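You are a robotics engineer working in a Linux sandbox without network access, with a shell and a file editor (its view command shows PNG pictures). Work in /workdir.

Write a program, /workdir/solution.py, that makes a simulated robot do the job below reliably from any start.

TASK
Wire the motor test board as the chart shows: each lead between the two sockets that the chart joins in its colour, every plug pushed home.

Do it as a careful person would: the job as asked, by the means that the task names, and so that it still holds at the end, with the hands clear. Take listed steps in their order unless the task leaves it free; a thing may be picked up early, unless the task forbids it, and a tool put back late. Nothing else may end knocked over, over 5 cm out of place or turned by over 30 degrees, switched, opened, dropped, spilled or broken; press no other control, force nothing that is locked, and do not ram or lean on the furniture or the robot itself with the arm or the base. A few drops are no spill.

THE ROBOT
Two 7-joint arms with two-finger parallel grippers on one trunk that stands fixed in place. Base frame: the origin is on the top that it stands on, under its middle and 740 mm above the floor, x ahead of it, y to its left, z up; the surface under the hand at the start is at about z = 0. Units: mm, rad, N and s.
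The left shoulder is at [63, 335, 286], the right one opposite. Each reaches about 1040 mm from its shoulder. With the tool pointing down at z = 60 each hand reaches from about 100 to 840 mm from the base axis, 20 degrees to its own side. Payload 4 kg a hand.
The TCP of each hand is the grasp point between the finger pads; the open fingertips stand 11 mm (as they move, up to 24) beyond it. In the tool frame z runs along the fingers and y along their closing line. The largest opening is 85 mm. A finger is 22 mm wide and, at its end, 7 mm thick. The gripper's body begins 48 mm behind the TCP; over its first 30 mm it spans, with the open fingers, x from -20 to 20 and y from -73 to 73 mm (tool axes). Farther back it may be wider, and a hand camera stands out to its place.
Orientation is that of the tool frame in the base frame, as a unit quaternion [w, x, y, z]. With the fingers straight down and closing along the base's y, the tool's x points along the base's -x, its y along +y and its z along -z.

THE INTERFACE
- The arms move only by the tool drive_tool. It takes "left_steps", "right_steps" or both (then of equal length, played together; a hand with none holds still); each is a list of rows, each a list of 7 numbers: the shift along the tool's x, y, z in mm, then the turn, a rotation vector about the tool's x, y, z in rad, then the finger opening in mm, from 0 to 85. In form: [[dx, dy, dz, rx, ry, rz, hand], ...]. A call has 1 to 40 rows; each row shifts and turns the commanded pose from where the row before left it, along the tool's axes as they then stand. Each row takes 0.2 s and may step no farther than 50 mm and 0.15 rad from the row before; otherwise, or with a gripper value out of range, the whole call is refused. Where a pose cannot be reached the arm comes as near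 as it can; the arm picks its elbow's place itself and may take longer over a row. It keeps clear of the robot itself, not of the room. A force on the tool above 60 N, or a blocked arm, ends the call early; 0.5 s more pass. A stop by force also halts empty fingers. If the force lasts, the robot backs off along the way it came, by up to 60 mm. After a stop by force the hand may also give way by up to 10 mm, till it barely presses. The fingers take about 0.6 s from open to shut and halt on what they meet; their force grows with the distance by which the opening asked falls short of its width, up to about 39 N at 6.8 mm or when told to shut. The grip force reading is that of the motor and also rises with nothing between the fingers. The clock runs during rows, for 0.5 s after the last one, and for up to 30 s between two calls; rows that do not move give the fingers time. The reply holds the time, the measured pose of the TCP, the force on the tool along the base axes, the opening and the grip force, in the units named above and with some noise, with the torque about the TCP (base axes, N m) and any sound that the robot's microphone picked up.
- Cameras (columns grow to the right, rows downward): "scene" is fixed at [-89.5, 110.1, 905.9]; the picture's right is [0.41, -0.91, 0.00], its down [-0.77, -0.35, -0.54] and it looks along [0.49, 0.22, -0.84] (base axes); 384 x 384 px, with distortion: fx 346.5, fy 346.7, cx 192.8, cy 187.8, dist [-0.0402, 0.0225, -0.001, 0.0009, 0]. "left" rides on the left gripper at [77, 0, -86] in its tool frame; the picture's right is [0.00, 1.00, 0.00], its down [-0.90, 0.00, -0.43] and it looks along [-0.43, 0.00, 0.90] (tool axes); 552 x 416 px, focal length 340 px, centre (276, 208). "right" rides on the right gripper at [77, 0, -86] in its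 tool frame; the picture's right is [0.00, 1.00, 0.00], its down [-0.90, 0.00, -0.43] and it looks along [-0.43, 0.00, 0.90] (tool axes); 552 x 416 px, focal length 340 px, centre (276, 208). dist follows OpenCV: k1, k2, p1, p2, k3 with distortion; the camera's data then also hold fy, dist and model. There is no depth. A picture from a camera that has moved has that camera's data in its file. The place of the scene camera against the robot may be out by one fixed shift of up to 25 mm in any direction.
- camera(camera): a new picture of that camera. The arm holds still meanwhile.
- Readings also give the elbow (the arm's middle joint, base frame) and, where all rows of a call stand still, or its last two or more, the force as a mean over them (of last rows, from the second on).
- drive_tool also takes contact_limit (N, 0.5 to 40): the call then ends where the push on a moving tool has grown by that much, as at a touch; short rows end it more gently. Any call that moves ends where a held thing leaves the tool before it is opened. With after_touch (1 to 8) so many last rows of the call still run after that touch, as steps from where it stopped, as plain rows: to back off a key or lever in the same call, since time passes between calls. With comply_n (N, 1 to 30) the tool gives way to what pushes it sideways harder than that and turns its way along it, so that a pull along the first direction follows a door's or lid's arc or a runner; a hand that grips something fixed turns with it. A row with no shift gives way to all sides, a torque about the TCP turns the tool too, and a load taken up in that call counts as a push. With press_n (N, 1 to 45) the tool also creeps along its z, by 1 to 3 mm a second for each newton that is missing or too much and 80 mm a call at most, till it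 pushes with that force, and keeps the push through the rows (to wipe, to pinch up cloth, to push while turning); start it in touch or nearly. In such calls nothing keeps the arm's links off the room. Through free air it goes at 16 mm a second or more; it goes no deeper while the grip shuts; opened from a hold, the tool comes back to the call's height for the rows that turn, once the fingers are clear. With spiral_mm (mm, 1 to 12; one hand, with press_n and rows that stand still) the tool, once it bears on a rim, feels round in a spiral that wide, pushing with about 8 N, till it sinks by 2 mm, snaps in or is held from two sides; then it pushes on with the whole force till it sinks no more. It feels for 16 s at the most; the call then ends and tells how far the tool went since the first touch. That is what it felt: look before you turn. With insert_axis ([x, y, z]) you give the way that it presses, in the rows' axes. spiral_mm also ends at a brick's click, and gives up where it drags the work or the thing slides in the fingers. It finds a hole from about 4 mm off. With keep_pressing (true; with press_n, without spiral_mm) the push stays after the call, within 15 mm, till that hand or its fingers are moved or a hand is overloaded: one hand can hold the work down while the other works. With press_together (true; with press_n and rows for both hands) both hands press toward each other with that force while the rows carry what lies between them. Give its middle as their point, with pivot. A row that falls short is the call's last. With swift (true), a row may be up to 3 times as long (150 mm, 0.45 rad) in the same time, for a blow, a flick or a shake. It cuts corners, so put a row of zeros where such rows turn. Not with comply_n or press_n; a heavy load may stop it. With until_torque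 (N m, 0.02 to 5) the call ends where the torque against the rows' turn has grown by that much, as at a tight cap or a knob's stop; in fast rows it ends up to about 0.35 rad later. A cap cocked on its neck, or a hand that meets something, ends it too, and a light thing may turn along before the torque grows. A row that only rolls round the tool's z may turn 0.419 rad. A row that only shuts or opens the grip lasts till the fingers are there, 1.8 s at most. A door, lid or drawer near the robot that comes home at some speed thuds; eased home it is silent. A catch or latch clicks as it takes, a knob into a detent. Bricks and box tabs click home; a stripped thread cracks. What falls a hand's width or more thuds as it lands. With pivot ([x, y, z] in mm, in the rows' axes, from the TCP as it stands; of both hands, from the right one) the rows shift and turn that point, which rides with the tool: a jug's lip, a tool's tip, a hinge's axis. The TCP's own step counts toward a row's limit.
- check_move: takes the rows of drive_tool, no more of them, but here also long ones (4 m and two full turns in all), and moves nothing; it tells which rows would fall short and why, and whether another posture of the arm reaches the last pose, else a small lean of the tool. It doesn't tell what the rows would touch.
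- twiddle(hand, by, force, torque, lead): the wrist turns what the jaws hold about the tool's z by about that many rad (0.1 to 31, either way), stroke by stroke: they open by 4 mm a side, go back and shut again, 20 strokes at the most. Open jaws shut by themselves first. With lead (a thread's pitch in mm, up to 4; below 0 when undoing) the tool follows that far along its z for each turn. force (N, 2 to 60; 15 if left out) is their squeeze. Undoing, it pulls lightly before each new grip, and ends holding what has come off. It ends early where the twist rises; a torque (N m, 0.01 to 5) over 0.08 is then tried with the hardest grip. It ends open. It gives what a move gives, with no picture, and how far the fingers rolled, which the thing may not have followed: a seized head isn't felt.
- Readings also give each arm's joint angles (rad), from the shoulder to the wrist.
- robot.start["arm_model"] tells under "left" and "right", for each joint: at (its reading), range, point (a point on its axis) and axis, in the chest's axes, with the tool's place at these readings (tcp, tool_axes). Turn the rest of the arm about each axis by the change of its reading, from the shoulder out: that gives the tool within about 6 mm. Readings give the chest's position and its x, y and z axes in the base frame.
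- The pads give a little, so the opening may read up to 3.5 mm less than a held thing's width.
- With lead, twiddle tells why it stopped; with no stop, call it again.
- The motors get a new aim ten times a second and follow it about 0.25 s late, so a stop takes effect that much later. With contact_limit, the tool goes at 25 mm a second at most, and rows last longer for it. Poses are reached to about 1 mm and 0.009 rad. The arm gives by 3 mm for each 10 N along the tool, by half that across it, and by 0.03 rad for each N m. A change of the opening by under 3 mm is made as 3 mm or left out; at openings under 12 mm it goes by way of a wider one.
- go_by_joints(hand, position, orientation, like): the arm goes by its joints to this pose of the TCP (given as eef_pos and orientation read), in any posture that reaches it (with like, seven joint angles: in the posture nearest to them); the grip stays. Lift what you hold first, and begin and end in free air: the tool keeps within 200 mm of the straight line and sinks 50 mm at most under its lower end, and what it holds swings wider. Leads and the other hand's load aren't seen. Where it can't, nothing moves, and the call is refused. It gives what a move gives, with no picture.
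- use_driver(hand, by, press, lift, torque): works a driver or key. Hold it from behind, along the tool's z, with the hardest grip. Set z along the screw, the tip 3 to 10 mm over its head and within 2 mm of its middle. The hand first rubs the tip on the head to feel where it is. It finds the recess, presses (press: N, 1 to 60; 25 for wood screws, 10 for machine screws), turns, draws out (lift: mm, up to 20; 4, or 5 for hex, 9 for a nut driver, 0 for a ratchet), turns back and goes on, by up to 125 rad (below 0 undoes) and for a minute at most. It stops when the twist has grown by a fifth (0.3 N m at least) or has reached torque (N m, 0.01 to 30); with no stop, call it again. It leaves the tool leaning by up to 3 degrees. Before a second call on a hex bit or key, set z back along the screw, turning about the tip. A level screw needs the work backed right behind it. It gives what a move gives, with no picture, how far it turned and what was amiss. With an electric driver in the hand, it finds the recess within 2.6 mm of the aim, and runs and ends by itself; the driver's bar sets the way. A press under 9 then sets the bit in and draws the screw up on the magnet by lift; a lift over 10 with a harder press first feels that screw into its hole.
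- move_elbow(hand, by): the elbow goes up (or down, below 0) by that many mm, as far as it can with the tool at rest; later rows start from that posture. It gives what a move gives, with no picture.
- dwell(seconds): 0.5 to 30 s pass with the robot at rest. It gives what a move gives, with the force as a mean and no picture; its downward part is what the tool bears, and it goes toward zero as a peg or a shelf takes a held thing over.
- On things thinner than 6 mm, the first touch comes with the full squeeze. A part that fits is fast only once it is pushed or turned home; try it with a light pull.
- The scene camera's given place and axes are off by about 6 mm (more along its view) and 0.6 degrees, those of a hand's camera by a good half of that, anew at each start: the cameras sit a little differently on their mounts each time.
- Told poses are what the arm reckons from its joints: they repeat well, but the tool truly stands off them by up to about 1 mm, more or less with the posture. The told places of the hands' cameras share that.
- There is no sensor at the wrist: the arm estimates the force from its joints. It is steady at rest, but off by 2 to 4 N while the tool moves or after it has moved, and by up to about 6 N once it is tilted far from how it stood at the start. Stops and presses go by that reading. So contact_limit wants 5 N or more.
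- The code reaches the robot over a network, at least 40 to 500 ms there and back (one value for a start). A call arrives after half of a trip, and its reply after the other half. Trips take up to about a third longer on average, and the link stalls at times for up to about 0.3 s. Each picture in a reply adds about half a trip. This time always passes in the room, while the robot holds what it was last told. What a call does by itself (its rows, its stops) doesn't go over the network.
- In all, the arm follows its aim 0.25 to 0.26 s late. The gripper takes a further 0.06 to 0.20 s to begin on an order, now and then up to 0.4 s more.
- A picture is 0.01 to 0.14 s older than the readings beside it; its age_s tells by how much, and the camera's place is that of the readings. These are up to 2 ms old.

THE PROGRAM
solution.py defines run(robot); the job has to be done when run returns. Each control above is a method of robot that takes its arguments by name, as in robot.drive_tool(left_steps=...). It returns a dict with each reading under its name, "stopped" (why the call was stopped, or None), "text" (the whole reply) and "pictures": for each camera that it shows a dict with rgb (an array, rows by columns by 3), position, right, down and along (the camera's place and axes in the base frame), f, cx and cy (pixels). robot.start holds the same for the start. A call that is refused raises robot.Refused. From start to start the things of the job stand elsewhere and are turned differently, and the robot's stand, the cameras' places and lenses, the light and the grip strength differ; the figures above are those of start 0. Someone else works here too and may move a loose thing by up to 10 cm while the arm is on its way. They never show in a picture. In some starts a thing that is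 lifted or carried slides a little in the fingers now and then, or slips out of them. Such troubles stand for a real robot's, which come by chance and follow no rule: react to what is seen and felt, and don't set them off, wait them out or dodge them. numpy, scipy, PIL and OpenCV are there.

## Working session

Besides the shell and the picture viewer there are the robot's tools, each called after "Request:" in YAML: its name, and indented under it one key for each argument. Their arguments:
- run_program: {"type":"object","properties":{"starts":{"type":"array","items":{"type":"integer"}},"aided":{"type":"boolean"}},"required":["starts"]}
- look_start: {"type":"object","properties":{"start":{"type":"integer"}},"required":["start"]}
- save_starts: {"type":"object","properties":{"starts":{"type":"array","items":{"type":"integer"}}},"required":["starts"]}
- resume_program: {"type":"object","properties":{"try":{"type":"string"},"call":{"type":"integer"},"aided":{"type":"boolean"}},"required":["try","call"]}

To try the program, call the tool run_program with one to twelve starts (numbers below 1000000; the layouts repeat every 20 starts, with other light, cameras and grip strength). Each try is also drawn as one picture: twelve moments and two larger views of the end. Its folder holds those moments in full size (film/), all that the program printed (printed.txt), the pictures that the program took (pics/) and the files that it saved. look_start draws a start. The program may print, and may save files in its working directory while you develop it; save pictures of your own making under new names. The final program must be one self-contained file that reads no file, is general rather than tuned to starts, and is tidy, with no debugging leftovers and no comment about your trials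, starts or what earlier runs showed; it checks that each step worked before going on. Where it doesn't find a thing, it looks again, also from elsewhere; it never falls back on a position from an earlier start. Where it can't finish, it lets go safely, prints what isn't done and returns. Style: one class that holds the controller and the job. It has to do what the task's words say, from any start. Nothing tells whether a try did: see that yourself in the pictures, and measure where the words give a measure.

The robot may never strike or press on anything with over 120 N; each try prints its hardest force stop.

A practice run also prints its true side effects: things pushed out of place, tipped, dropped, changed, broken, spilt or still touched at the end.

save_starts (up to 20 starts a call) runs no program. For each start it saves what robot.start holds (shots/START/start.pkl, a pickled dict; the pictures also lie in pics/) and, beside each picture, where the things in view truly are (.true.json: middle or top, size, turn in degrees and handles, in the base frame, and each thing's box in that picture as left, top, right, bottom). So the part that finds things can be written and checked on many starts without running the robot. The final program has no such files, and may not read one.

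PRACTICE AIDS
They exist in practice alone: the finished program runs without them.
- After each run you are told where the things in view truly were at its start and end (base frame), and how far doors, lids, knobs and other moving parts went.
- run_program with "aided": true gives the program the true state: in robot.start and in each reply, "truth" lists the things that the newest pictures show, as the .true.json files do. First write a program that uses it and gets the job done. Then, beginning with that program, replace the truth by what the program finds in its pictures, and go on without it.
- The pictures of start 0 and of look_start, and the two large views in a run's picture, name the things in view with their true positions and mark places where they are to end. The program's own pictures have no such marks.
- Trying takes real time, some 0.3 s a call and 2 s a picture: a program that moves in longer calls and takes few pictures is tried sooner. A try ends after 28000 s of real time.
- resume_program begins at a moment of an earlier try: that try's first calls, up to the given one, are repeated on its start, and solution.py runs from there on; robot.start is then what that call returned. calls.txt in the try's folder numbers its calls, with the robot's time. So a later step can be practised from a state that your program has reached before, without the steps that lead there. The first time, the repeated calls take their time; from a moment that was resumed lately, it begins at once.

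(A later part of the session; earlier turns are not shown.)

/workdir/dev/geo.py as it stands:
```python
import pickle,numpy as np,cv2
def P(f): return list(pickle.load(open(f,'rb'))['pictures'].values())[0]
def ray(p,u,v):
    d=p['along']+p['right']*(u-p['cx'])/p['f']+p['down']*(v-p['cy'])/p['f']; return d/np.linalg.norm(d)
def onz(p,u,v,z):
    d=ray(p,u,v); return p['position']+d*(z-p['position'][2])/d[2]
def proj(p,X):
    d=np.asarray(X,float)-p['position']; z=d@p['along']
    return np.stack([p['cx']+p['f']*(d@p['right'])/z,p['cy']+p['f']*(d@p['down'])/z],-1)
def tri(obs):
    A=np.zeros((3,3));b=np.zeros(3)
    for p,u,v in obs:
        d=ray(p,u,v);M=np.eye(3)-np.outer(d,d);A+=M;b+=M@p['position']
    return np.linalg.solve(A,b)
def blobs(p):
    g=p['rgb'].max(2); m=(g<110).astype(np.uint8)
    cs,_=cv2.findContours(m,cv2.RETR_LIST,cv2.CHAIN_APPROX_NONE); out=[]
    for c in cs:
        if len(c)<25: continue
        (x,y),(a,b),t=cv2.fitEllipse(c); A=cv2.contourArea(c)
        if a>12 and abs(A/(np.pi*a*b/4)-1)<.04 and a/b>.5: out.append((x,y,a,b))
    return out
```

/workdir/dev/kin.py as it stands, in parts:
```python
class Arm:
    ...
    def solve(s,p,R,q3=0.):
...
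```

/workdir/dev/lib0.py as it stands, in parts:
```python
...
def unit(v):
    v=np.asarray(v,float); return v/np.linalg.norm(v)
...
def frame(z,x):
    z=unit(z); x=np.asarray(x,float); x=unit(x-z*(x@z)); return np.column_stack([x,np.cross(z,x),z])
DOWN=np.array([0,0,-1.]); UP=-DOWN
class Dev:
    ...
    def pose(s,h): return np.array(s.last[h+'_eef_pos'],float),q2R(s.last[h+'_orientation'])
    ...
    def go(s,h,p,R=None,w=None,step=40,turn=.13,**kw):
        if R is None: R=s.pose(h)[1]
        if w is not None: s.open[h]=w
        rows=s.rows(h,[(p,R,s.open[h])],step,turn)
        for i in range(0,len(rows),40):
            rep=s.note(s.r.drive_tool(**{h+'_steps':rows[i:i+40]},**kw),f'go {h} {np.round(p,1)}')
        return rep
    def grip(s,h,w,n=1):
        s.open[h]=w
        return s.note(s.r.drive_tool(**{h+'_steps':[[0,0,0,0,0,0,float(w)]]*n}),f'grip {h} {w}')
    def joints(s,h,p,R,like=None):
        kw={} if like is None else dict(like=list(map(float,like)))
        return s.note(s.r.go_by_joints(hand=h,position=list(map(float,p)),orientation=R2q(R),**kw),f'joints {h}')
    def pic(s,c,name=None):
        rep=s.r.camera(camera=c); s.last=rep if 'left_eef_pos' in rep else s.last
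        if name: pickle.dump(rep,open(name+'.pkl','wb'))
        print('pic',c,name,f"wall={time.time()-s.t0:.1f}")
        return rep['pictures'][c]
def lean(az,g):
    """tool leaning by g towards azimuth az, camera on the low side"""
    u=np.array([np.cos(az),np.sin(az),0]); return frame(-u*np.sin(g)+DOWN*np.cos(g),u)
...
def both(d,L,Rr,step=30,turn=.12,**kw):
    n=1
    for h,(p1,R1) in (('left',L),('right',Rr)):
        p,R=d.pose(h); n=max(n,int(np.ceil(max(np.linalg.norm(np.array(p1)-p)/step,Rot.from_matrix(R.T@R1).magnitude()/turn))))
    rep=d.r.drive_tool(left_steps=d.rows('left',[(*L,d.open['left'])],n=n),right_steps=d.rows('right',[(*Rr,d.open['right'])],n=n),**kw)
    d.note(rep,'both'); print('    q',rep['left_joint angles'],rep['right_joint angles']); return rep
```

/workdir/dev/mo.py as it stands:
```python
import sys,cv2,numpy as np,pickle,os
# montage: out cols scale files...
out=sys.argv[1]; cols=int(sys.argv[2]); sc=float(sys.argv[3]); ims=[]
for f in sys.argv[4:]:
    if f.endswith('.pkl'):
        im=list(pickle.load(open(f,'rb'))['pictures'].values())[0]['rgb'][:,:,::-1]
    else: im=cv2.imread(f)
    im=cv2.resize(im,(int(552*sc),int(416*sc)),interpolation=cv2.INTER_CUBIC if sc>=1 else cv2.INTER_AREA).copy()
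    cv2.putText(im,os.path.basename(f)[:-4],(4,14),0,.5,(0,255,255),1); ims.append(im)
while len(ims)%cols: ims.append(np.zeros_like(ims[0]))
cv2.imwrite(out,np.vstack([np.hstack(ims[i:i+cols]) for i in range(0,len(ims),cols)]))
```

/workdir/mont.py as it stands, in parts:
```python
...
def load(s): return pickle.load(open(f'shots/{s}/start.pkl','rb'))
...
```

```bash
cd /workdir/dev; cat > ba0.py <<'E'
import glob,sys
from geo import *
from scipy.optimize import least_squares
from scipy.spatial.transform import Rotation as Rot
np.set_printoptions(precision=2,suppress=True,linewidth=150)
S=np.array([[40,100],[40,60],[40,20],[40,-20],[40,-60],[40,-100],[-30,105],[-30,52],[-30,17],[-30,-18],[-30,-70],[-30,-105],[-85,105],[-85,52]],float)
def rim(p,X,r=8.):
    g=p['rgb'].astype(np.float32).mean(2); th=np.linspace(0,2*np.pi,32,endpoint=False); U=np.c_[np.cos(th),np.sin(th),0*th]; X=X.copy()
    for span in(4.,2.,1.5):
        rr=r+np.linspace(-span,span,25); uv=proj(p,X+U[:,None]*rr[None,:,None]).astype(np.float32)
        if uv.min()<1 or uv[...,0].max()>550 or uv[...,1].max()>414: return None
        v=cv2.remap(g,uv[...,0],uv[...,1],cv2.INTER_CUBIC); d=np.maximum(np.diff(v,axis=1),0)**2
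        e=(d*(rr[1:]+rr[:-1])/2).sum(1)/(d.sum(1)+1e-6); ok=(v[:,-1]>1.5*v[:,2])
        if ok.sum()<22: return None
        for k in range(3):
            A=np.c_[U[:,:2],np.ones(32)]; s=np.linalg.lstsq(A[ok],e[ok],rcond=None)[0]; res=e-A@s; ok&=np.abs(res)<max(.3,2.5*np.median(np.abs(res[ok])))
        X[:2]+=s[:2]
    if ok.sum()<22 or res[ok].std()>.3: return None
    return X,s[2]
files={'right':[f'../runs/003_start3/{n}.pkl' for n in('board','board2','board3','other','lift300r')]+[f'../runs/004_start3/{n}.pkl' for n in('hang1','hang2','hang3','heldhang','overr')],
 'left':[f'../runs/003_start3/{n}.pkl' for n in('plug100','plug40','lift80','lift300')]+[f'../runs/004_start3/{n}.pkl' for n in('hangb1','hangb2','held2','over')]}
def corr(p,c):
    R=np.column_stack([p['right'],p['down'],p['along']]); q=dict(p); q['position']=p['position']+R@c[:3]; R=R@Rot.from_rotvec(c[3:6]/1000).as_matrix()
    q['right'],q['down'],q['along']=R.T; q['f']=p['f']*(1+c[6]/1000); return q
ps={h:[P(f) for f in fs] for h,fs in files.items()}
x=np.r_[np.zeros(14),276.3,-52.3,27,0,np.zeros(28)]
def pts(x):
    c,s=np.cos(x[17]/1000),np.sin(x[17]/1000); Q=S+x[18:].reshape(14,2)
    return np.c_[x[14]+c*Q[:,0]-s*Q[:,1],x[15]+s*Q[:,0]+c*Q[:,1],np.full(14,x[16])]
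for it in range(3):
    obs=[];rad=[]
    for k,h in enumerate(ps):
        for j,p in enumerate(ps[h]):
            q=corr(p,x[7*k:7*k+7]); o=[(i,rim(q,X)) for i,X in enumerate(pts(x))]; o=[(i,r) for i,r in o if r]
            rad+=[r[1] for i,r in o]
            if o: obs.append((k,p,[i for i,r in o],np.array([proj(q,r[0]) for i,r in o])))
    def res(x,parts=False):
        X=pts(x); r=[(proj(corr(p,x[7*k:7*k+7]),X[ii])-uv).ravel()/.5 for k,p,ii,uv in obs]
        if parts: return r
        pr=np.array([3.5,3.5,3.5,6,6,6,10]*2)
        return np.concatenate(r+[x[:14]/pr,x[18:]/.5])
    x=least_squares(res,x,loss='soft_l1').x
    print(x[:7],x[7:14],x[14:18],np.median(rad)); 
print([(len(r)//2,round(float(r.std()*.5),2)) for r in res(x,True)]); print((S+x[18:].reshape(14,2)).T)
E
python3 ba0.py
```

```text
[-0.62  2.28 -0.26 -1.95  2.74 -2.05 -0.05] [-2.4   0.15 -0.77 -4.45  9.77  3.92 -1.17] [279.09 -52.45  27.69   0.72] 7.928792979187603
[ 2.    3.91  0.36 -1.97  2.79 -2.06  0.51] [-0.81 -2.15 -1.94 -4.67  9.94  4.09 -2.26] [280.73 -49.82  26.98   0.68] 7.859060842216252
[ 2.41  4.45 -0.97 -2.69  1.01 -1.46 -5.15] [ 0.04 -0.69 -3.83 -5.14  9.06  3.15 -3.74] [281.4  -49.72  29.15   0.34] 7.947230098160031
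[(14, 0.16), (12, 0.14), (12, 0.1), (14, 0.18), (10, 0.32), (12, 0.16), (10, 0.21), (8, 0.13), (10, 0.12), (9, 0.3), (5, 0.29), (1, 0.3), (3, 0.19), (9, 0.37), (12, 0.22), (13, 0.08), (8, 0.13), (10, 0.11)]
[[  40.13   40.16   40.12   40.09   40.14   40.18  -30.03  -30.09  -30.15  -30.14  -30.05  -30.04  -85.14  -85.19]
 [ 100.47   60.13   20.01  -20.12  -60.26 -100.4   105.45   52.12   17.06  -18.14  -70.29 -105.26  105.36   51.98]]
```

```bash
cd /workdir/dev; cat > cal.py <<'E'
from scipy.optimize import least_squares
np.set_printoptions(precision=2,suppress=True,linewidth=150)
S=np.array([[40,100],[40,60],[40,20],[40,-20],[40,-60],[40,-100],[-30,105],[-30,52],[-30,17],[-30,-18],[-30,-70],[-30,-105],[-85,105],[-85,52]],float)
def proj(p,X):
    d=np.asarray(X,float)-p['position']; z=d@p['along']
    return np.stack([p['cx']+p['f']*(d@p['right'])/z,p['cy']+p['f']*(d@p['down'])/z],-1)
E
sed -n '/^def rim/,/return X,s\[2\]/p;/^def corr/,/return q$/p' ba0.py >> cal.py; cat >> cal.py <<'E'
def pts(x):
    c,s=np.cos(x[17]/1000),np.sin(x[17]/1000); Q=S
    return np.c_[x[14]+c*Q[:,0]-s*Q[:,1],x[15]+s*Q[:,0]+c*Q[:,1],np.full(14,x[16])]
def ba(ps,b):
    x=np.r_[np.zeros(14),b]
    for it in range(3):
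        obs=[]
        for k,h in enumerate(ps):
            for j,p in enumerate(ps[h]):
                q=corr(p,x[7*k:7*k+7]); o=[(i,rim(q,X)) for i,X in enumerate(pts(x))]; o=[(i,r) for i,r in o if r]
                if o: obs.append((k,p,[i for i,r in o],np.array([proj(q,r[0]) for i,r in o])))
        def res(x,parts=False):
            X=pts(x); r=[(proj(corr(p,x[7*k:7*k+7]),X[ii])-uv).ravel()/.5 for k,p,ii,uv in obs]
            if parts: return r
            pr=np.array([3.5,3.5,3.5,6,6,6,10]*2)
            return np.concatenate(r+[x[:14]/pr])
        x=least_squares(res,x,loss='soft_l1').x
        print(x[:7],x[7:14],x[14:18])
    print([(len(r)//2,round(float(r.std()*.5),2)) for r in res(x,True)])
    return x
E
cat > e3.py <<'E'
def run(robot):
    d=Dev(robot); D=np.radians; arm={h:Arm(robot.start,h) for h in('left','right')}
    def J(h,p,R):
        q=arm[h].solve(np.array(p,float),R); rep=d.joints(h,p,R,q); print('    q',q,rep[h+'_joint angles']); return rep
    def tr(col='blue'):
        out=[t for t in d.last['truth'] if t['name']==col+' plug']
        print('   truth',d.last['t'],[(t['centre'],t.get('yaw'),t.get('tilt')) for t in out]); return out
    def dw(s): d.last=robot.dwell(seconds=s)
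    ps={'right':[],'left':[]}; B=np.array([280,-50,27.])
    for h,azs,park in(('right',(180,90,0,-90),[300,-330,300]),('left',(180,-90,0,90),[300,300,300])):
        for az in azs:
            R=lean(D(az),D(0)); u=np.array([np.cos(D(az)),np.sin(D(az)),0])
            p=B+[0,0,190]+u*(-10); J(h,p,R); ps[h].append(d.pic(h,f'cal_{h}{az}'))
        J(h,park,R)
    x=ba(ps,[280.5,-50,27,0]); np.save('x.npy',x); X=pts(x)
    c=np.array([483,123,6.]); pin=unit([483-245,-9,0])
    R=frame(DOWN,pin); d.open['left']=28; d.grip('left',28)
    J('left',c+[0,0,150],R)
    d.go('left',c-4*pin+[0,0,20],R,step=20)
    d.grip('left',0)
    d.go('left',c+[-100,0,360],R,step=30)
    RL=lean(D(80),0); RR=lean(D(-90),D(25))
    d.open['right']=45; d.grip('right',45)
    J('right',[280,-150,200],RR)
    both(d,([280,40,370],RL),([280,-130,190],RR))
    for i in range(14): d.pic('right',f'sw{i}'); dw(.5); t=tr()
    c=np.array(min(t,key=lambda t:t['centre'][2])['centre'])
    T=c+[0,0,5]-RR[:,2]*16
    d.go('right',T+[0,-40,10],RR); d.pic('right','hang2')
    d.go('right',T,RR,step=15); d.pic('right','hang3')
    d.grip('right',0); d.pic('right','held1'); tr()
    both(d,([280,20,200],RL),([280,-60,330],lean(D(-90),D(10))))
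    d.pic('scene','s2'); tr()
    d.grip('left',45)
    RL=lean(D(90),D(25))
    both(d,([280,100,220],RL),d.pose('right'))
    for i in range(14): d.pic('left',f'sb{i}'); dw(.5); t=tr()
    c=np.array(min(t,key=lambda t:t['centre'][2])['centre']); T=c+[0,0,5]-RL[:,2]*16
    d.go('left',T+[0,40,10],RL); d.pic('left','hangb2')
    d.go('left',T,RL,step=15)
    d.grip('left',0); d.pic('left','held2'); tr()
    Sx=X[6]; off=np.array([0,0,25+5.])
    both(d,(Sx+off-RL[:,2]*16+[0,0,20],RL),(Sx+[30,-120,80],RR))
    d.pic('left','over'); d.pic('right','overr'); d.pic('scene','s4'); dw(.5); t=tr(); print(X)
E
cat lib0.py kin.py cal.py e3.py > ../solution.py
```

```text
(no output)
```

Request:
run_program:
  starts: [3]
  aided: true

```text
start 3: the program ran to its end; ended at 135 s after 102 calls; force stops 0; side effects: blue lead a is still touched; blue lead b is still touched; picture: runs/005_start3/film.png
truly, at the start (base frame, mm): blue lead middle [364.0, 127.0, 3.0]; blue plug middle [245.0, 132.0, 6.0], turned 88.0 degrees; blue plug middle [483.0, 123.0, 6.0], turned 88.0 degrees; brown lead middle [328.0, 202.0, 3.0]; brown plug middle [209.0, 203.0, 6.0], turned 90.0 degrees; brown plug middle [447.0, 203.0, 6.0], turned 90.0 degrees; white lead middle [374.0, -197.0, 3.0]; white plug middle [265.0, -244.0, 6.0], turned 113.0 degrees; white plug middle [482.0, -148.0, 6.0], turned 117.0 degrees; yellow lead middle [400.0, 184.0, 3.0]; yellow plug middle [281.0, 173.0, 6.0], turned 96.0 degrees; yellow plug middle [518.0, 197.0, 6.0], turned 96.0 degrees; red lead middle [250.0, -228.0, 7.0]; red plug middle [133.0, -221.0, 6.0], turned 95.0 degrees; red plug middle [360.0, -270.0, 7.0], turned 59.0 degrees; green lead middle [406.0,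 260.0, 3.0]
truly, at the end (base frame, mm): blue lead middle [258.0, 5.0, 134.0]; blue plug middle [281.0, -54.0, 85.0], turned -179.0 degrees; blue plug middle [252.0, 44.0, 68.0], turned -179.0 degrees; brown lead middle [328.0, 202.0, 3.0]; brown plug middle [209.0, 203.0, 6.0], turned 90.0 degrees; brown plug middle [447.0, 203.0, 6.0], turned 90.0 degrees; white plug middle [265.0, -244.0, 6.0], turned 113.0 degrees; white plug middle [482.0, -148.0, 6.0], turned 117.0 degrees; yellow lead middle [400.0, 184.0, 3.0]; yellow plug middle [281.0, 173.0, 6.0], turned 96.0 degrees; yellow plug middle [518.0, 197.0, 6.0], turned 96.0 degrees; red lead middle [250.0, -228.0, 7.0]; red plug middle [133.0, -221.0, 6.0], turned 95.0 degrees; red plug middle [360.0, -270.0, 7.0], turned 59.0 degrees; green lead middle [406.0, 260.0, 3.0]; green plug middle [288.0, 269.0, 6.0], turned 86.0 degrees
], -179.0, 15), ([268.0, -27.0, 154.0], -165.0, 17)]
pic left sb8 wall=141.4
   truth 117.2 [([279.0, -56.0, 308.0], -179.0, 15), ([269.0, -26.0, 154.0], -165.0, 18)]
pic left sb9 wall=144.6
   truth 118.8 [([279.0, -56.0, 308.0], -179.0, 15), ([267.0, -25.0, 154.0], -165.0, 18)]
pic left sb10 wall=147.4
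   truth 120.3 [([279.0, -56.0, 308.0], -179.0, 15), ([267.0, -25.0, 154.0], -165.0, 18)]
pic left sb11 wall=149.2
   truth 121.8 [([279.0, -56.0, 308.0], -179.0, 15), ([267.0, -25.0, 154.0], -165.0, 18)]
pic left sb12 wall=151.1
   truth 123.3 [([279.0, -56.0, 308.0], -179.0, 15), ([267.0, -25.0, 154.0], -165.0, 18)]
pic left sb13 wall=152.9
   truth 124.9 [([279.0, -56.0, 308.0], -179.0, 15), ([267.0, -25.0, 154.0], -165.0, 18)]
[25] go left [267.   21.8 183.5] t=126.3 wall=155.8 stop=None pics=[]
     l [267.0, 21.6, 183.0] [0.152, 0.69, 0.69, -0.154] F [0.8, -0.1, 0.0] w 45.2 0.1
     r [279.3, -60.2, 330.8] [-0.063, 0.705, -0.704, -0.06] F [0.9, -0.1, -0.8] w 12.0 25.3
pic left hangb2 wall=156.5
[26] go left [267.  -18.2 173.5] t=127.9 wall=158.3 stop=None pics=[]
     l [266.6, -18.5, 174.0] [0.153, 0.69, 0.69, -0.153] F [1.0, -0.4, -1.1] w 45.2 0.1
     r [279.4, -60.2, 330.8] [-0.063, 0.705, -0.704, -0.06] F [0.8, -0.1, -0.7] w 12.0 25.1
[27] grip left 0 t=129.6 wall=161.6 stop=None pics=[]
     l [267.1, -18.0, 173.6] [0.154, 0.689, 0.691, -0.153] F [0.9, -0.8, -1.7] w 12.5 24.9
     r [279.3, -60.2, 330.8] [-0.063, 0.705, -0.704, -0.06] F [0.9, -0.1, -0.7] w 12.0 25.3
pic left held2 wall=162.5
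   truth 129.6 [([279.0, -56.0, 308.0], -180.0, 15), ([267.0, -36.0, 152.0], -179.0, 20)]
[28] both t=132.3 wall=169.0 stop=None pics=[]
     l [252.5, 62.6, 90.2] [0.153, 0.69, 0.691, -0.154] F [1.7, -0.4, -1.1] w 12.5 24.6
     r [280.8, -64.9, 105.3] [-0.152, 0.691, -0.69, -0.153] F [0.4, -0.2, 0.4] w 12.0 25.0
    q [-0.023, 0.552, -0.852, 2.487, -1.248, -0.075, -1.002] [0.133, 0.417, -0.518, 2.407, -0.918, 0.197, -1.271]
pic left over wall=170.0
pic right overr wall=170.8
pic scene s4 wall=171.5
   truth 134.6 [([281.0, -54.0, 85.0], -179.0, 1), ([252.0, 44.0, 68.0], -179.0, 20)]
[[ 321.53   50.41   25.46]
 [ 321.51   10.41   25.46]
 [ 321.49  -29.59   25.46]
 [ 321.47  -69.59   25.46]
 [ 321.45 -109.59   25.46]
 [ 321.44 -149.59   25.46]
 [ 251.53   55.45   25.46]
 [ 251.51    2.45   25.46]
 [ 251.49  -32.55   25.46]
 [ 251.47  -67.55   25.46]
 [ 251.45 -119.55   25.46]
 [ 251.43 -154.55   25.46]
 [ 196.53   55.47   25.46]
 [ 196.51    2.47   25.46]]
```

```bash
cd /workdir/runs/005_start3; grep -vE "^     [lr] |^pic|^ \[ " printed.txt | cut -c1-190 | sed 's/ stop=None pics=\[\]//' | head -72; python3 ../../dev/mo.py ../../view/a.png 4 0.7 cal_right90.pkl sw13.pkl hang3.pkl held1.pkl sb1.pkl sb13.pkl held2.pkl s4.pkl; tail -3 calls.txt
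```

```text
[1] joints right t=4.9 wall=3.1
    q [0.88 0.23 0.   1.9  0.   1.   2.26] [0.895, 0.23, 0.017, 1.906, -0.005, 1.004, 2.271]
[2] joints right t=10.8 wall=7.6
    q [ 0.88  0.2  -0.    1.94  0.    0.99  0.69] [0.86, 0.204, -0.026, 1.943, 0.003, 0.995, 0.681]
[3] joints right t=16.5 wall=11.6
    q [ 0.92  0.21 -0.    1.94 -0.    1.   -0.92] [0.955, 0.204, 0.042, 1.943, -0.014, 0.991, -0.908]
[4] joints right t=22.3 wall=15.6
    q [ 0.92  0.24  0.    1.9   0.    1.01 -2.49] [0.955, 0.234, 0.044, 1.904, -0.009, 1.0, -2.477]
[5] joints right t=26.2 wall=18.5
    q [-0.01 -0.14 -0.    2.01  0.    1.27 -1.57] [0.016, -0.148, 0.021, 2.019, 0.002, 1.267, -1.566]
[6] joints left t=29.8 wall=20.7
    q [ 1.02  0.41  0.    1.65 -0.    1.09  2.12] [1.011, 0.407, -0.017, 1.648, 0.003, 1.089, 2.11]
[7] joints left t=35.6 wall=24.9
    q [ 1.03  0.38 -0.    1.69 -0.    1.07  0.54] [1.019, 0.377, -0.014, 1.693, 0.002, 1.07, 0.541]
[8] joints left t=41.4 wall=28.7
    q [ 1.06  0.38  0.    1.68 -0.    1.08 -1.06] [1.056, 0.384, -0.007, 1.681, 0.002, 1.077, -1.063]
[9] joints left t=47.0 wall=32.5
    q [ 1.05  0.41  0.    1.64  0.    1.09 -2.63] [1.068, 0.412, 0.019, 1.639, -0.007, 1.091, -2.621]
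[10] joints left t=50.9 wall=35.7
    q [ 0.12 -0.14  0.    2.01 -0.    1.27 -1.69] [0.099, -0.141, -0.017, 2.012, -0.003, 1.269, -1.688]
[ 2.27  1.66  1.26 -1.7   3.23  0.05  5.51] [ 1.1  -2.3  -0.24 -2.29  5.56  2.56  3.92] [281.28 -49.13  23.9   -0.65]
[ 2.02  2.54  1.79 -2.85  1.75 -0.51 -1.48] [ 0.84 -1.69 -0.44 -2.32  6.64  2.87  0.01] [281.48 -49.57  25.46  -0.46]
[ 2.02  2.55  1.79 -2.83  1.74 -0.51 -1.47] [ 0.84 -1.69 -0.44 -2.32  6.65  2.88  0.01] [281.48 -49.57  25.46  -0.47]
[(12, 0.46), (11, 0.42), (14, 0.65), (12, 0.28), (14, 0.55), (12, 0.24), (14, 0.54), (11, 0.24)]
[11] grip left 28 t=54.0 wall=39.0
[12] joints left t=58.6 wall=42.0
    q [ 0.45  0.54 -0.    1.65 -0.    0.95 -0.41] [0.442, 0.539, -0.014, 1.649, 0.007, 0.958, -0.424]
[13] go left [479.  123.2  26. ] t=60.7 wall=43.5
[14] grip left 0 t=62.0 wall=44.8
[15] go left [383. 123. 366.] t=65.3 wall=50.1
[16] grip right 45 t=66.6 wall=52.3
[17] joints right t=69.3 wall=56.9
    q [ 0.21  0.02 -0.    2.36 -0.63  0.77 -1.32] [0.147, 0.019, -0.075, 2.351, -0.62, 0.775, -1.339]
[18] both t=72.4 wall=62.4
    q [0.859, 0.124, -0.068, 1.522, 0.007, 1.496, -2.323] [0.188, 0.056, -0.115, 2.368, -0.677, 0.691, -1.351]
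   truth 73.9 [([256.0, -25.0, 151.0], 168.0, 4), ([281.0, 43.0, 349.0], 170.0, 94)]
   truth 75.4 [([274.0, -19.0, 149.0], 171.0, 2), ([281.0, 43.0, 349.0], 170.0, 94)]
   truth 76.9 [([271.0, -17.0, 149.0], 170.0, 2), ([281.0, 43.0, 349.0], 170.0, 94)]
   truth 78.5 [([269.0, -18.0, 149.0], 170.0, 2), ([281.0, 43.0, 349.0], 170.0, 94)]
   truth 80.0 [([271.0, -18.0, 149.0], 170.0, 2), ([281.0, 43.0, 349.0], 170.0, 94)]
   truth 81.5 [([271.0, -18.0, 149.0], 170.0, 2), ([281.0, 43.0, 349.0], 170.0, 94)]
   truth 83.1 [([271.0, -18.0, 149.0], 170.0, 2), ([281.0, 43.0, 349.0], 170.0, 94)]
   truth 84.6 [([271.0, -18.0, 149.0], 170.0, 2), ([281.0, 43.0, 349.0], 170.0, 94)]
   truth 86.1 [([271.0, -18.0, 149.0], 170.0, 2), ([281.0, 43.0, 349.0], 170.0, 94)]
   truth 87.6 [([271.0, -18.0, 149.0], 170.0, 2), ([281.0, 43.0, 349.0], 170.0, 94)]
   truth 89.1 [([271.0, -18.0, 149.0], 170.0, 2), ([281.0, 43.0, 349.0], 170.0, 94)]
   truth 90.6 [([271.0, -18.0, 149.0], 170.0, 2), ([281.0, 43.0, 349.0], 170.0, 94)]
   truth 92.0 [([271.0, -18.0, 149.0], 170.0, 2), ([281.0, 43.0, 349.0], 170.0, 94)]
   truth 93.6 [([271.0, -18.0, 149.0], 170.0, 2), ([281.0, 43.0, 349.0], 170.0, 94)]
[19] go right [271.  -64.8 178.5] t=94.7 wall=94.0
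[20] go right [271.  -24.8 168.5] t=96.4 wall=96.4
[21] grip right 0 t=98.0 wall=99.8
   truth 98.0 [([271.0, -16.0, 148.0], -179.0, 0), ([281.0, 43.0, 349.0], 170.0, 94)]
[22] both t=100.2 wall=105.8
    q [0.885, 0.295, -0.084, 1.881, 0.033, 0.963, -2.379] [0.658, 0.007, -0.119, 1.792, -0.127, 1.222, -2.309]
   truth 100.2 [([279.0, -56.0, 308.0], -179.0, 15), ([282.0, 22.0, 180.0], 170.0, 94)]
[23] grip left 45 t=101.6 wall=109.4
[24] both t=103.3 wall=112.9
    q [0.438, 0.007, 0.024, 2.283, -0.602, 0.759, -1.562] [0.658, 0.005, -0.119, 1.794, -0.129, 1.22, -2.307]
   truth 104.8 [([279.0, -56.0, 308.0], -179.0, 15), ([284.0, 19.0, 162.0], -170.0, 33)]
   truth 106.3 [([279.0, -56.0, 308.0], -179.0, 15), ([269.0, 5.0, 157.0], -166.0, 28)]
   truth 107.8 [([279.0, -56.0, 308.0], -179.0, 15), ([252.0, -16.0, 155.0], -163.0, 24)]
   truth 109.4 [([279.0, -56.0, 308.0], -179.0, 15), ([249.0, -22.0, 155.0], -162.0, 23)]
   truth 110.9 [([279.0, -56.0, 308.0], -179.0, 15), ([250.0, -33.0, 155.0], -163.0, 19)]
   truth 112.6 [([279.0, -56.0, 308.0], -179.0, 15), ([256.0, -28.0, 154.0], -163.0, 19)]
   truth 114.1 [([279.0, -56.0, 308.0], -179.0, 15), ([265.0, -28.0, 154.0], -165.0, 17)]
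   truth 115.7 [([279.0, -56.0, 308.0], -179.0, 15), ([268.0, -27.0, 154.0], -165.0, 17)]
   truth 117.2 [([279.0, -56.0, 308.0], -179.0, 15), ([269.0, -26.0, 154.0], -165.0, 18)]
   truth 118.8 [([279.0, -56.0, 308.0], -179.0, 15), ([267.0, -25.0, 154.0], -165.0, 18)]
   truth 120.3 [([279.0, -56.0, 308.0], -179.0, 15), ([267.0, -25.0, 154.0], -165.0, 18)]
   truth 121.8 [([279.0, -56.0, 308.0], -179.0, 15), ([267.0, -25.0, 154.0], -165.0, 18)]
   truth 123.3 [([279.0, -56.0, 308.0], -179.0, 15), ([267.0, -25.0, 154.0], -165.0, 18)]
100 133.0 s camera
101 133.3 s camera
102 134.6 s dwell
```

View /workdir/view/a.png

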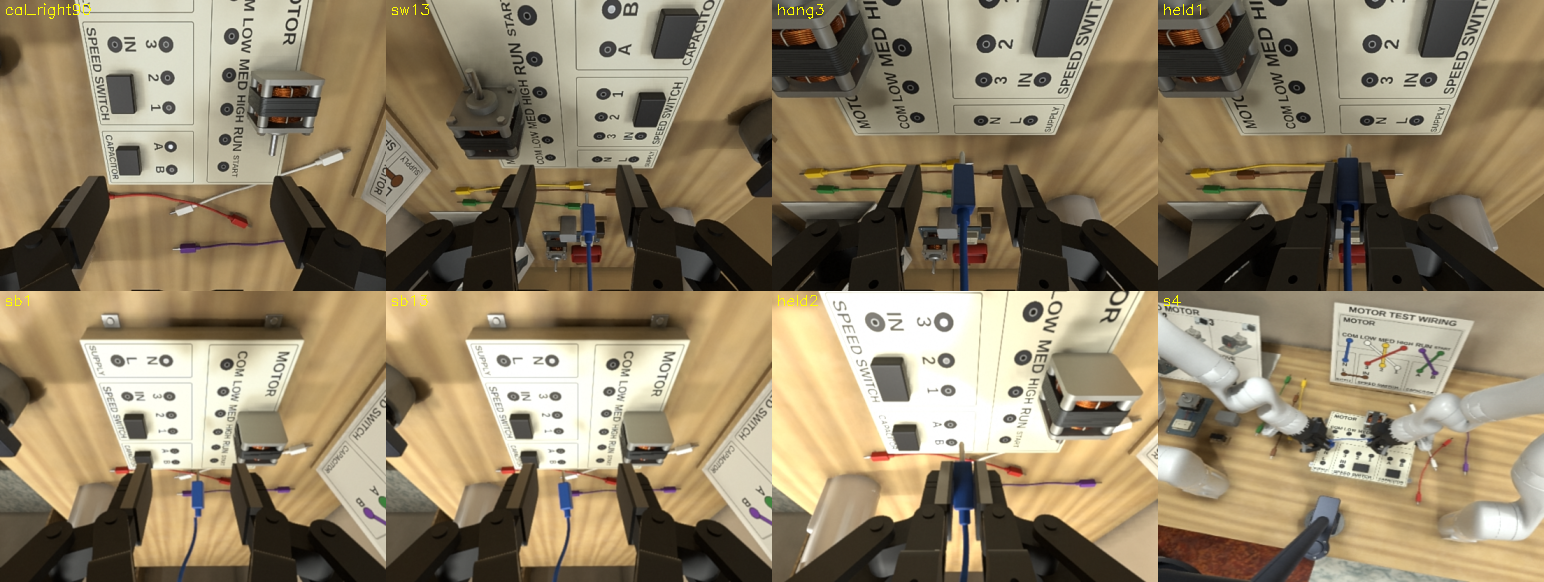

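```bash
cd /workdir/dev
cat > e4.py <<'E'
def run(robot):
    d=Dev(robot); D=np.radians; d.open={'left':0,'right':0}
    def tr(col='blue'):
        out=[t for t in d.last['truth'] if t['name']==col+' plug']
        print('   truth',d.last['t'],[(t['centre'],t.get('yaw'),t.get('tilt')) for t in out]); return out
    p,R=d.pose('right'); off=p-np.array([281.0,-54.0,85.0-25])
    S1=np.array([251.47,-67.55,25.5])
    def st(p,**kw):
        rows=d.rows('right',[(p,R,0)],step=kw.pop('step',10))
        rep=d.last=robot.drive_tool(right_steps=rows,**kw)
        print('tip',np.round(np.array(rep['right_eef_pos'])-off-S1,1),'F',rep['right_force'],rep['stopped'],[l for l in rep['text'].split('\n') if 'ound' in l or 'click' in l])
    st(S1+off+[14,0,8]); st(S1+off+[14,0,-4],contact_limit=6,step=1); tr(); d.pic('right','flat')
    st(S1+off+[14,0,5]); st(S1+off+[0,0,3]); d.pic('right','above')
    print('steps')
    for k in range(11):
        rep=d.last=robot.drive_tool(right_steps=[[*map(float,R.T@[0,0,-2.]),0,0,0,0],[0]*7,[0]*7])
        print('tip',np.round(np.array(rep['right_eef_pos'])-off-S1,1),'F',rep['right_force'],rep['stopped'],[l for l in rep['text'].split('\n') if 'ound' in l or 'click' in l]); tr()
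        if k in(2,5,8): d.pic('right',f'in{k}')
    print(rep['text'])
    d.pic('right','in'); d.pic('left','inl')
    for k in range(8):
        rep=d.last=robot.drive_tool(right_steps=[[*map(float,R.T@[0,0,3.]),0,0,0,0],[0]*7,[0]*7])
        print('tip',np.round(np.array(rep['right_eef_pos'])-off-S1,1),'F',rep['right_force'],rep['stopped']); tr()
    for e in ([1.5,0],[-1.5,0],[0,1.5],[0,-1.5],[3,0],[0,3]):
        print('offset',e)
        st(S1+off+[*e,4]); st(S1+off+[*e,-7],contact_limit=12,step=1); st(S1+off+[*e,4])
    print('spiral')
    st(S1+off+[2.5,2.5,1])
    rep=d.last=robot.drive_tool(right_steps=[[0]*7]*3,press_n=30,spiral_mm=6,insert_axis=list(map(float,R.T@DOWN)))
    print(rep['text']); print(np.array(rep['right_eef_pos'])-off-S1); tr(); d.pic('right','sp')
E
cat lib0.py kin.py cal.py e4.py > ../solution.py
```

```text
(no output)
```

Request:
resume_program:
  try: "005_start3"
  call: 102
  aided: true

```text
start 3: the program ran to its end; ended at 205 s after 51 calls; force stops 0; side effects: blue lead a is still touched; blue lead b is still touched; picture: runs/006_start3/film.png
truly, at the start (base frame, mm): blue lead middle [364.0, 127.0, 3.0]; blue plug middle [245.0, 132.0, 6.0], turned 88.0 degrees; blue plug middle [483.0, 123.0, 6.0], turned 88.0 degrees; brown lead middle [328.0, 202.0, 3.0]; brown plug middle [209.0, 203.0, 6.0], turned 90.0 degrees; brown plug middle [447.0, 203.0, 6.0], turned 90.0 degrees; white lead middle [374.0, -197.0, 3.0]; white plug middle [265.0, -244.0, 6.0], turned 113.0 degrees; white plug middle [482.0, -148.0, 6.0], turned 117.0 degrees; yellow lead middle [400.0, 184.0, 3.0]; yellow plug middle [281.0, 173.0, 6.0], turned 96.0 degrees; yellow plug middle [518.0, 197.0, 6.0], turned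 96.0 degrees; red lead middle [250.0, -228.0, 7.0]; red plug middle [133.0, -221.0, 6.0], turned 95.0 degrees; red plug middle [360.0, -270.0, 7.0], turned 59.0 degrees; green lead middle [406.0, 260.0, 3.0]
truly, at the end (base frame, mm): blue lead middle [244.0, -8.0, 118.0]; blue plug middle [252.0, -68.0, 49.0], turned -180.0 degrees; blue plug middle [252.0, 44.0, 68.0], turned -180.0 degrees; brown lead middle [328.0, 202.0, 3.0]; brown plug middle [209.0, 203.0, 6.0], turned 90.0 degrees; brown plug middle [447.0, 203.0, 6.0], turned 90.0 degrees; white lead middle [374.0, -197.0, 3.0]; white plug middle [265.0, -244.0, 6.0], turned 113.0 degrees; white plug middle [482.0, -148.0, 6.0], turned 117.0 degrees; yellow lead middle [400.0, 184.0, 3.0]; yellow plug middle [281.0, 173.0, 6.0], turned 96.0 degrees; yellow plug middle [518.0, 197.0, 6.0], turned 96.0 degrees; red lead middle [250.0, -228.0, 7.0]; red plug middle [133.0, -221.0, 6.0], turned 95.0 degrees; green lead middle [406.0, 260.0, 3.0]; green plug middle [288.0, 269.0, 6.0], turned 86.0 degrees
0.  -0.1  4.9] F [-1.6, -0.6, -0.7] None []
tip [ 0.6  0.2 -4.2] F [2.8, 0.1, 5.5] None []
tip [0.1 0.2 0.2] F [6.1, 1.5, -1.7] None []
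offset [0, 1.5]
tip [-4.3  1.   5. ] F [0.6, 0.1, 0.8] None []
tip [-3.2  0.9  3.9] F [-0.7, -0.2, 1.4] stopped in row 8 (right hand): the force on the tool changed by as much as was asked; the commanded pose now lies on the row's line, as far along as the tool got []
tip [-0.7  2.   3.9] F [-0.6, -0.6, 0.5] None []
offset [0, -1.5]
tip [ 0.1 -2.1  3.9] F [-0.3, -0.1, 0.1] None []
tip [ 0.7 -0.1 -4.7] F [0.6, 1.1, 5.7] None []
tip [ 0.3 -1.   1.8] F [2.6, 7.1, -2.5] None []
offset [3, 0]
tip [ 2.2 -3.   4.4] F [-0.1, 0.1, 0.7] None []
tip [ 2.3 -2.   3.8] F [-0.5, -0.2, 1.1] stopped in row 5 (right hand): the force on the tool changed by as much as was asked; the commanded pose now lies on the row's line, as far along as the tool got []
tip [2.6 0.  4.7] F [-0.4, -0.1, 0.6] None []
offset [0, 3]
tip [1.1 2.8 4.1] F [0.6, -0.8, 2.3] None []
tip [0.7 2.7 3.9] F [0.9, -0.7, 2.6] stopped in row 7 (right hand): the force on the tool changed by as much as was asked; the commanded pose now lies on the row's line, as far along as the tool got []
tip [-0.8  2.5  3.8] F [0.6, -0.3, 2.0] None []
spiral
tip [0.9 3.  3.9] F [-3.2, -2.2, 8.2] None []
t: 204.4
left_eef_pos: [252.5, 62.1, 90.5]
left_orientation: [0.154, 0.69, 0.691, -0.154]
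left_force: [0.4, -0.5, -0.7]
left_mean force: [0.31, -0.42, -0.78]
left_ft_torque: [0.05, 0.12, -0.02]
left_gripper_width: 12.0
left_gripper_force: 24.9
left_joint angles: [-0.021, 0.55, -0.848, 2.487, -1.248, -0.073, -1.004]
left_elbow: [276.0, 342.1, 646.9]
right_eef_pos: [252.1, -77.8, 69.2]
right_orientation: [-0.151, 0.692, -0.69, -0.147]
right_force: [-0.7, -3.4, 4.0]
right_mean force: [-0.72, -2.91, 4.84]
right_ft_torque: [-0.05, -0.18, 0.29]
right_gripper_width: 12.0
right_gripper_force: 24.3
right_joint angles: [-0.269, 1.152, -1.491, 2.525, -1.428, -0.866, -0.805]
right_elbow: [424.9, -442.1, 462.9]
right hand out of reach, approached as far as the arm can: row 3 (row 3: joint 4 at its end (1 is at the shoulder); short by 0.0 mm and 0.0 rad)
right joints allow a turn about the tool's z of: [2.094, -3.84]
the right tool went since the first touch: [-0.5, -2.8, -5.7]
chest position: [-0.1, -0.0, 285.8]
chest axes: [[1.0, 0.0, 0.0], [0.0, 1.0, 0.0], [0.0, 0.0, 1.0]]
[ 0.43  0.15 -1.8 ]
   truth 204.4 [([252.0, -68.0, 49.0], -180.0, 0), ([252.0, 44.0, 68.0], -180.0, 20)]
pic right sp wall=134.9
```

```bash
cd /workdir/runs/006_start3; grep -E "^tip|truth|offset|steps" printed.txt | cut -c1-100 | sed 's/, (\[252.0, 44.*//; s/None \[\]//' | head -52; python3 ../../dev/mo.py ../../view/a.png 4 0.8 flat.pkl above.pkl in2.pkl in5.pkl in8.pkl in.pkl inl.pkl sp.pkl
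```

```text
tip [13.8  0.2  7.4] F [-0.4, 0.7, 1.3] 
tip [14.1  0.   4.5] F [-0.4, 0.1, 1.3] stopped in row 5 (right hand): the force on the tool changed
   truth 138.0 [([265.0, -68.0, 55.0], -180.0, 1)
tip [14.2  0.2  5.5] F [-0.2, 0.2, 0.9] 
tip [ 0.  -0.2  3.6] F [1.0, -0.2, -1.5] 
steps
tip [ 0.6 -0.2  1. ] F [1.3, 0.6, 0.9] 
   truth 142.0 [([252.0, -68.0, 52.0], -180.0, 0)
tip [ 0.8 -0.2 -0.3] F [0.9, -0.5, 1.5] 
   truth 143.3 [([252.0, -68.0, 51.0], -180.0, 0)
tip [ 0.5  0.2 -3.1] F [2.3, -2.3, -0.5] 
   truth 144.9 [([252.0, -68.0, 48.0], -180.0, 0)
tip [ 0.5  0.2 -3.3] F [2.6, -4.3, 2.8] 
   truth 146.4 [([252.0, -68.0, 48.0], -180.0, 0)
tip [ 0.8  0.2 -4.6] F [2.3, -5.0, 6.2] 
   truth 147.7 [([252.0, -68.0, 47.0], -180.0, 0)
tip [ 0.7  0.  -5.7] F [2.4, -5.1, 8.6] 
   truth 149.1 [([252.0, -68.0, 45.0], -180.0, 0)
tip [ 0.7 -0.2 -7.6] F [1.6, -4.9, 9.4] 
   truth 150.7 [([252.0, -68.0, 43.0], -180.0, 0)
tip [  0.9  -0.2 -10. ] F [0.5, -6.3, 8.9] 
   truth 152.0 [([252.0, -68.0, 41.0], -180.0, 0)
tip [  0.9  -0.1 -10.1] F [0.2, -6.5, 11.6] 
   truth 153.3 [([252.0, -68.0, 41.0], -180.0, 0)
tip [  0.8  -0.2 -10.2] F [-0.1, -7.7, 17.5] 
   truth 154.9 [([252.0, -68.0, 41.0], -180.0, 0)
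tip [  0.8  -0.2 -10.2] F [0.1, -11.1, 23.0] 
   truth 156.2 [([252.0, -68.0, 41.0], -180.0, 0)
tip [  0.8  -0.2 -10.2] F [-0.3, -7.9, 17.0] None
   truth 158.2 [([252.0, -68.0, 41.0], -180.0, 0)
tip [  0.8  -0.1 -10.2] F [0.4, -6.4, 8.9] None
   truth 159.5 [([252.0, -68.0, 41.0], -180.0, 0)
tip [  0.8  -0.  -10.2] F [2.2, -4.1, 0.5] None
   truth 160.8 [([252.0, -68.0, 41.0], -180.0, 0)
tip [ 0.8  0.2 -9.9] F [1.9, -2.9, -7.7] None
   truth 162.1 [([252.0, -68.0, 41.0], -180.0, 1)
tip [ 0.7  0.5 -6.5] F [2.8, -3.4, -9.5] None
   truth 163.4 [([252.0, -68.0, 44.0], -180.0, 1)
tip [ 0.4  0.4 -1.2] F [3.4, -3.7, -4.5] None
   truth 164.8 [([252.0, -68.0, 50.0], 180.0, 0)
tip [0.3 0.4 1.3] F [3.1, -3.3, -2.8] None
   truth 166.0 [([252.0, -68.0, 52.0], 180.0, 0)
tip [-0.4  1.2  5. ] F [0.1, 0.2, -0.1] None
   truth 167.3 [([251.0, -67.0, 56.0], 180.0, 0)
offset [1.5, 0]
tip [ 2.2 -0.6  3.9] F [-0.5, 0.6, 1.0] 
tip [ 0.6  0.2 -4.6] F [0.2, -1.2, 6.7] 
tip [0.4 0.  0.6] F [-0.4, 3.1, -1.6] 
offset [-1.5, 0]
tip [ 0.  -0.1  4.9] F [-1.6, -0.6, -0.7] 
tip [ 0.6  0.2 -4.2] F [2.8, 0.1, 5.5] 
tip [0.1 0.2 0.2] F [6.1, 1.5, -1.7] 
```

View /workdir/view/a.png

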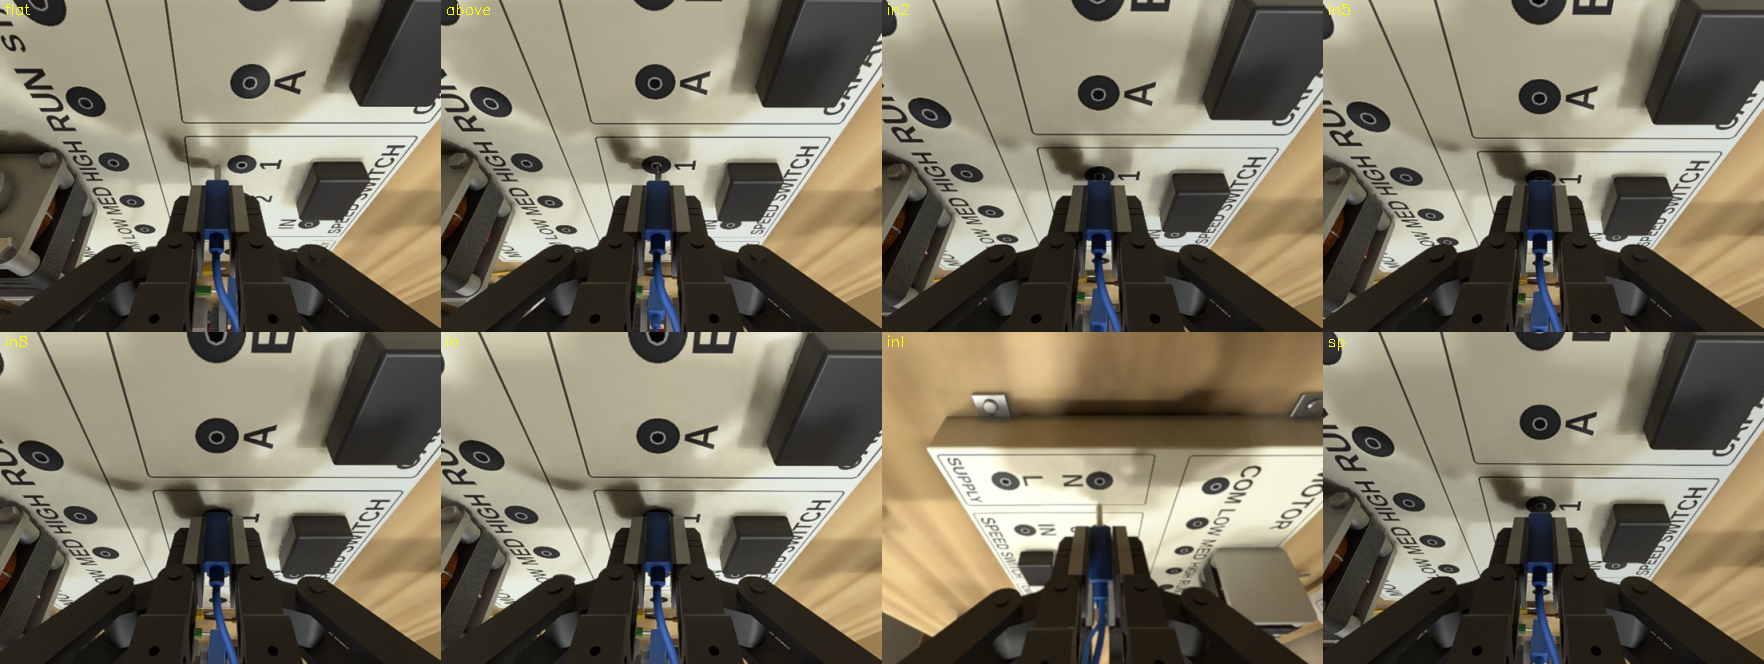

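```bash
cd /workdir/dev
cat > e5.py <<'E'
def run(robot):
    d=Dev(robot); D=np.radians; d.open={'left':0,'right':0}; arm={h:Arm(robot.start if 'arm_model' in robot.start else pickle.load(open('/workdir/shots/3/start.pkl','rb')),h) for h in('left','right')}
    def tr(col='blue'):
        out=[t for t in d.last['truth'] if t['name']==col+' plug']
        print('   truth',d.last['t'],[(t['centre'],t.get('yaw'),t.get('tilt')) for t in out]); return out
    p,R0=d.pose('right'); tip=R0.T@(np.array([281.3,-54.0,85.0-29.5])-p)
    S1=np.array([321.6,-29.7,26])
    both(d,([340,75,120],lean(D(60),D(20))),(S1+[0,0,15]-R0@tip,R0))
    def st(t,R,**kw):
        rows=d.rows('right',[(t-R@tip,R,0)],step=kw.pop('step',10))
        rep=d.last=robot.drive_tool(right_steps=rows,**kw); show(rep)
    def show(rep):
        p,R=d.pose('right'); print('tip',np.round(p+R@tip-S1,1),'F',rep['right_force'],rep['right_ft_torque'],(rep['stopped'] or '')[:30],rep['right_joint angles'][2:6])
    for a in(0,5,-5,10,15):
        print('tilt',a); R=R0@Rot.from_rotvec([0,D(a),0]).as_matrix()
        st(S1+[0,0,6],R); st(S1+[0,0,2],R); tr()
        st(S1+[0,0,-16],R,contact_limit=6,step=2)
        rep=d.last=robot.drive_tool(right_steps=[[0]*7]*10,press_n=25,insert_axis=list(map(float,R.T@DOWN))) ; show(rep); tr(); d.pic('right',f't{a}')
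        if a==15: break
        st(S1+[0,0,8],R,step=4); tr()
    d.grip('right',26); tr(); p,R=d.pose('right'); d.go('right',p+[0,-30,90]); tr(); d.pic('right','rel')
    d.go('right',[330,-200,200],lean(D(-90),D(25)),w=60)
    # left plug into socket 3
    p,R=d.pose('left'); t=[t for t in tr() if t['centre'][2]>60][0]; c=R.T@(np.array(t['centre'])-p)
    R=lean(D(50),D(0))@Rot.from_rotvec([0,0,0]).as_matrix(); R=lean(D(50),D(5)); S3=np.array([251.7,2.4,26])
    d.go('left',S3+[0,0,36]-R@c,R); tr()
    d.go('left',S3+[0,0,14]-R@c,R,contact_limit=6,step=2); tr()
    rep=d.last=robot.drive_tool(left_steps=[[0]*7]*3,press_n=25,spiral_mm=6,insert_axis=list(map(float,R.T@DOWN))); print(rep['text'][-400:]); tr()
    d.grip('left',26); p,R=d.pose('left'); d.go('left',p+[0,0,120]); tr(); d.pic('right','arch'); d.pic('left','archl')
    d.go('left',[330,120,260],lean(D(0),0),w=12)
    d.go('right',[330,-130,330],frame([0,1,-.45],[0,-.45,-1])); d.pic('right','hand_side')
    d.go('left',[330,120,260],lean(D(80),0),w=26); d.pic('right','hand_back')
    d.go('right',[330,-130,430],frame([0,1,-.45],[0,-.45,-1])); d.pic('right','hand_back2')
    d.go('left',[330,120,260],lean(D(0),0),w=26); d.pic('right','hand_side2')
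    d.go('left',[330,120,260],lean(D(-90),0),w=26); d.pic('right','hand_front')
E
cat lib0.py kin.py cal.py e5.py > ../solution.py
```

```text
(no output)
```

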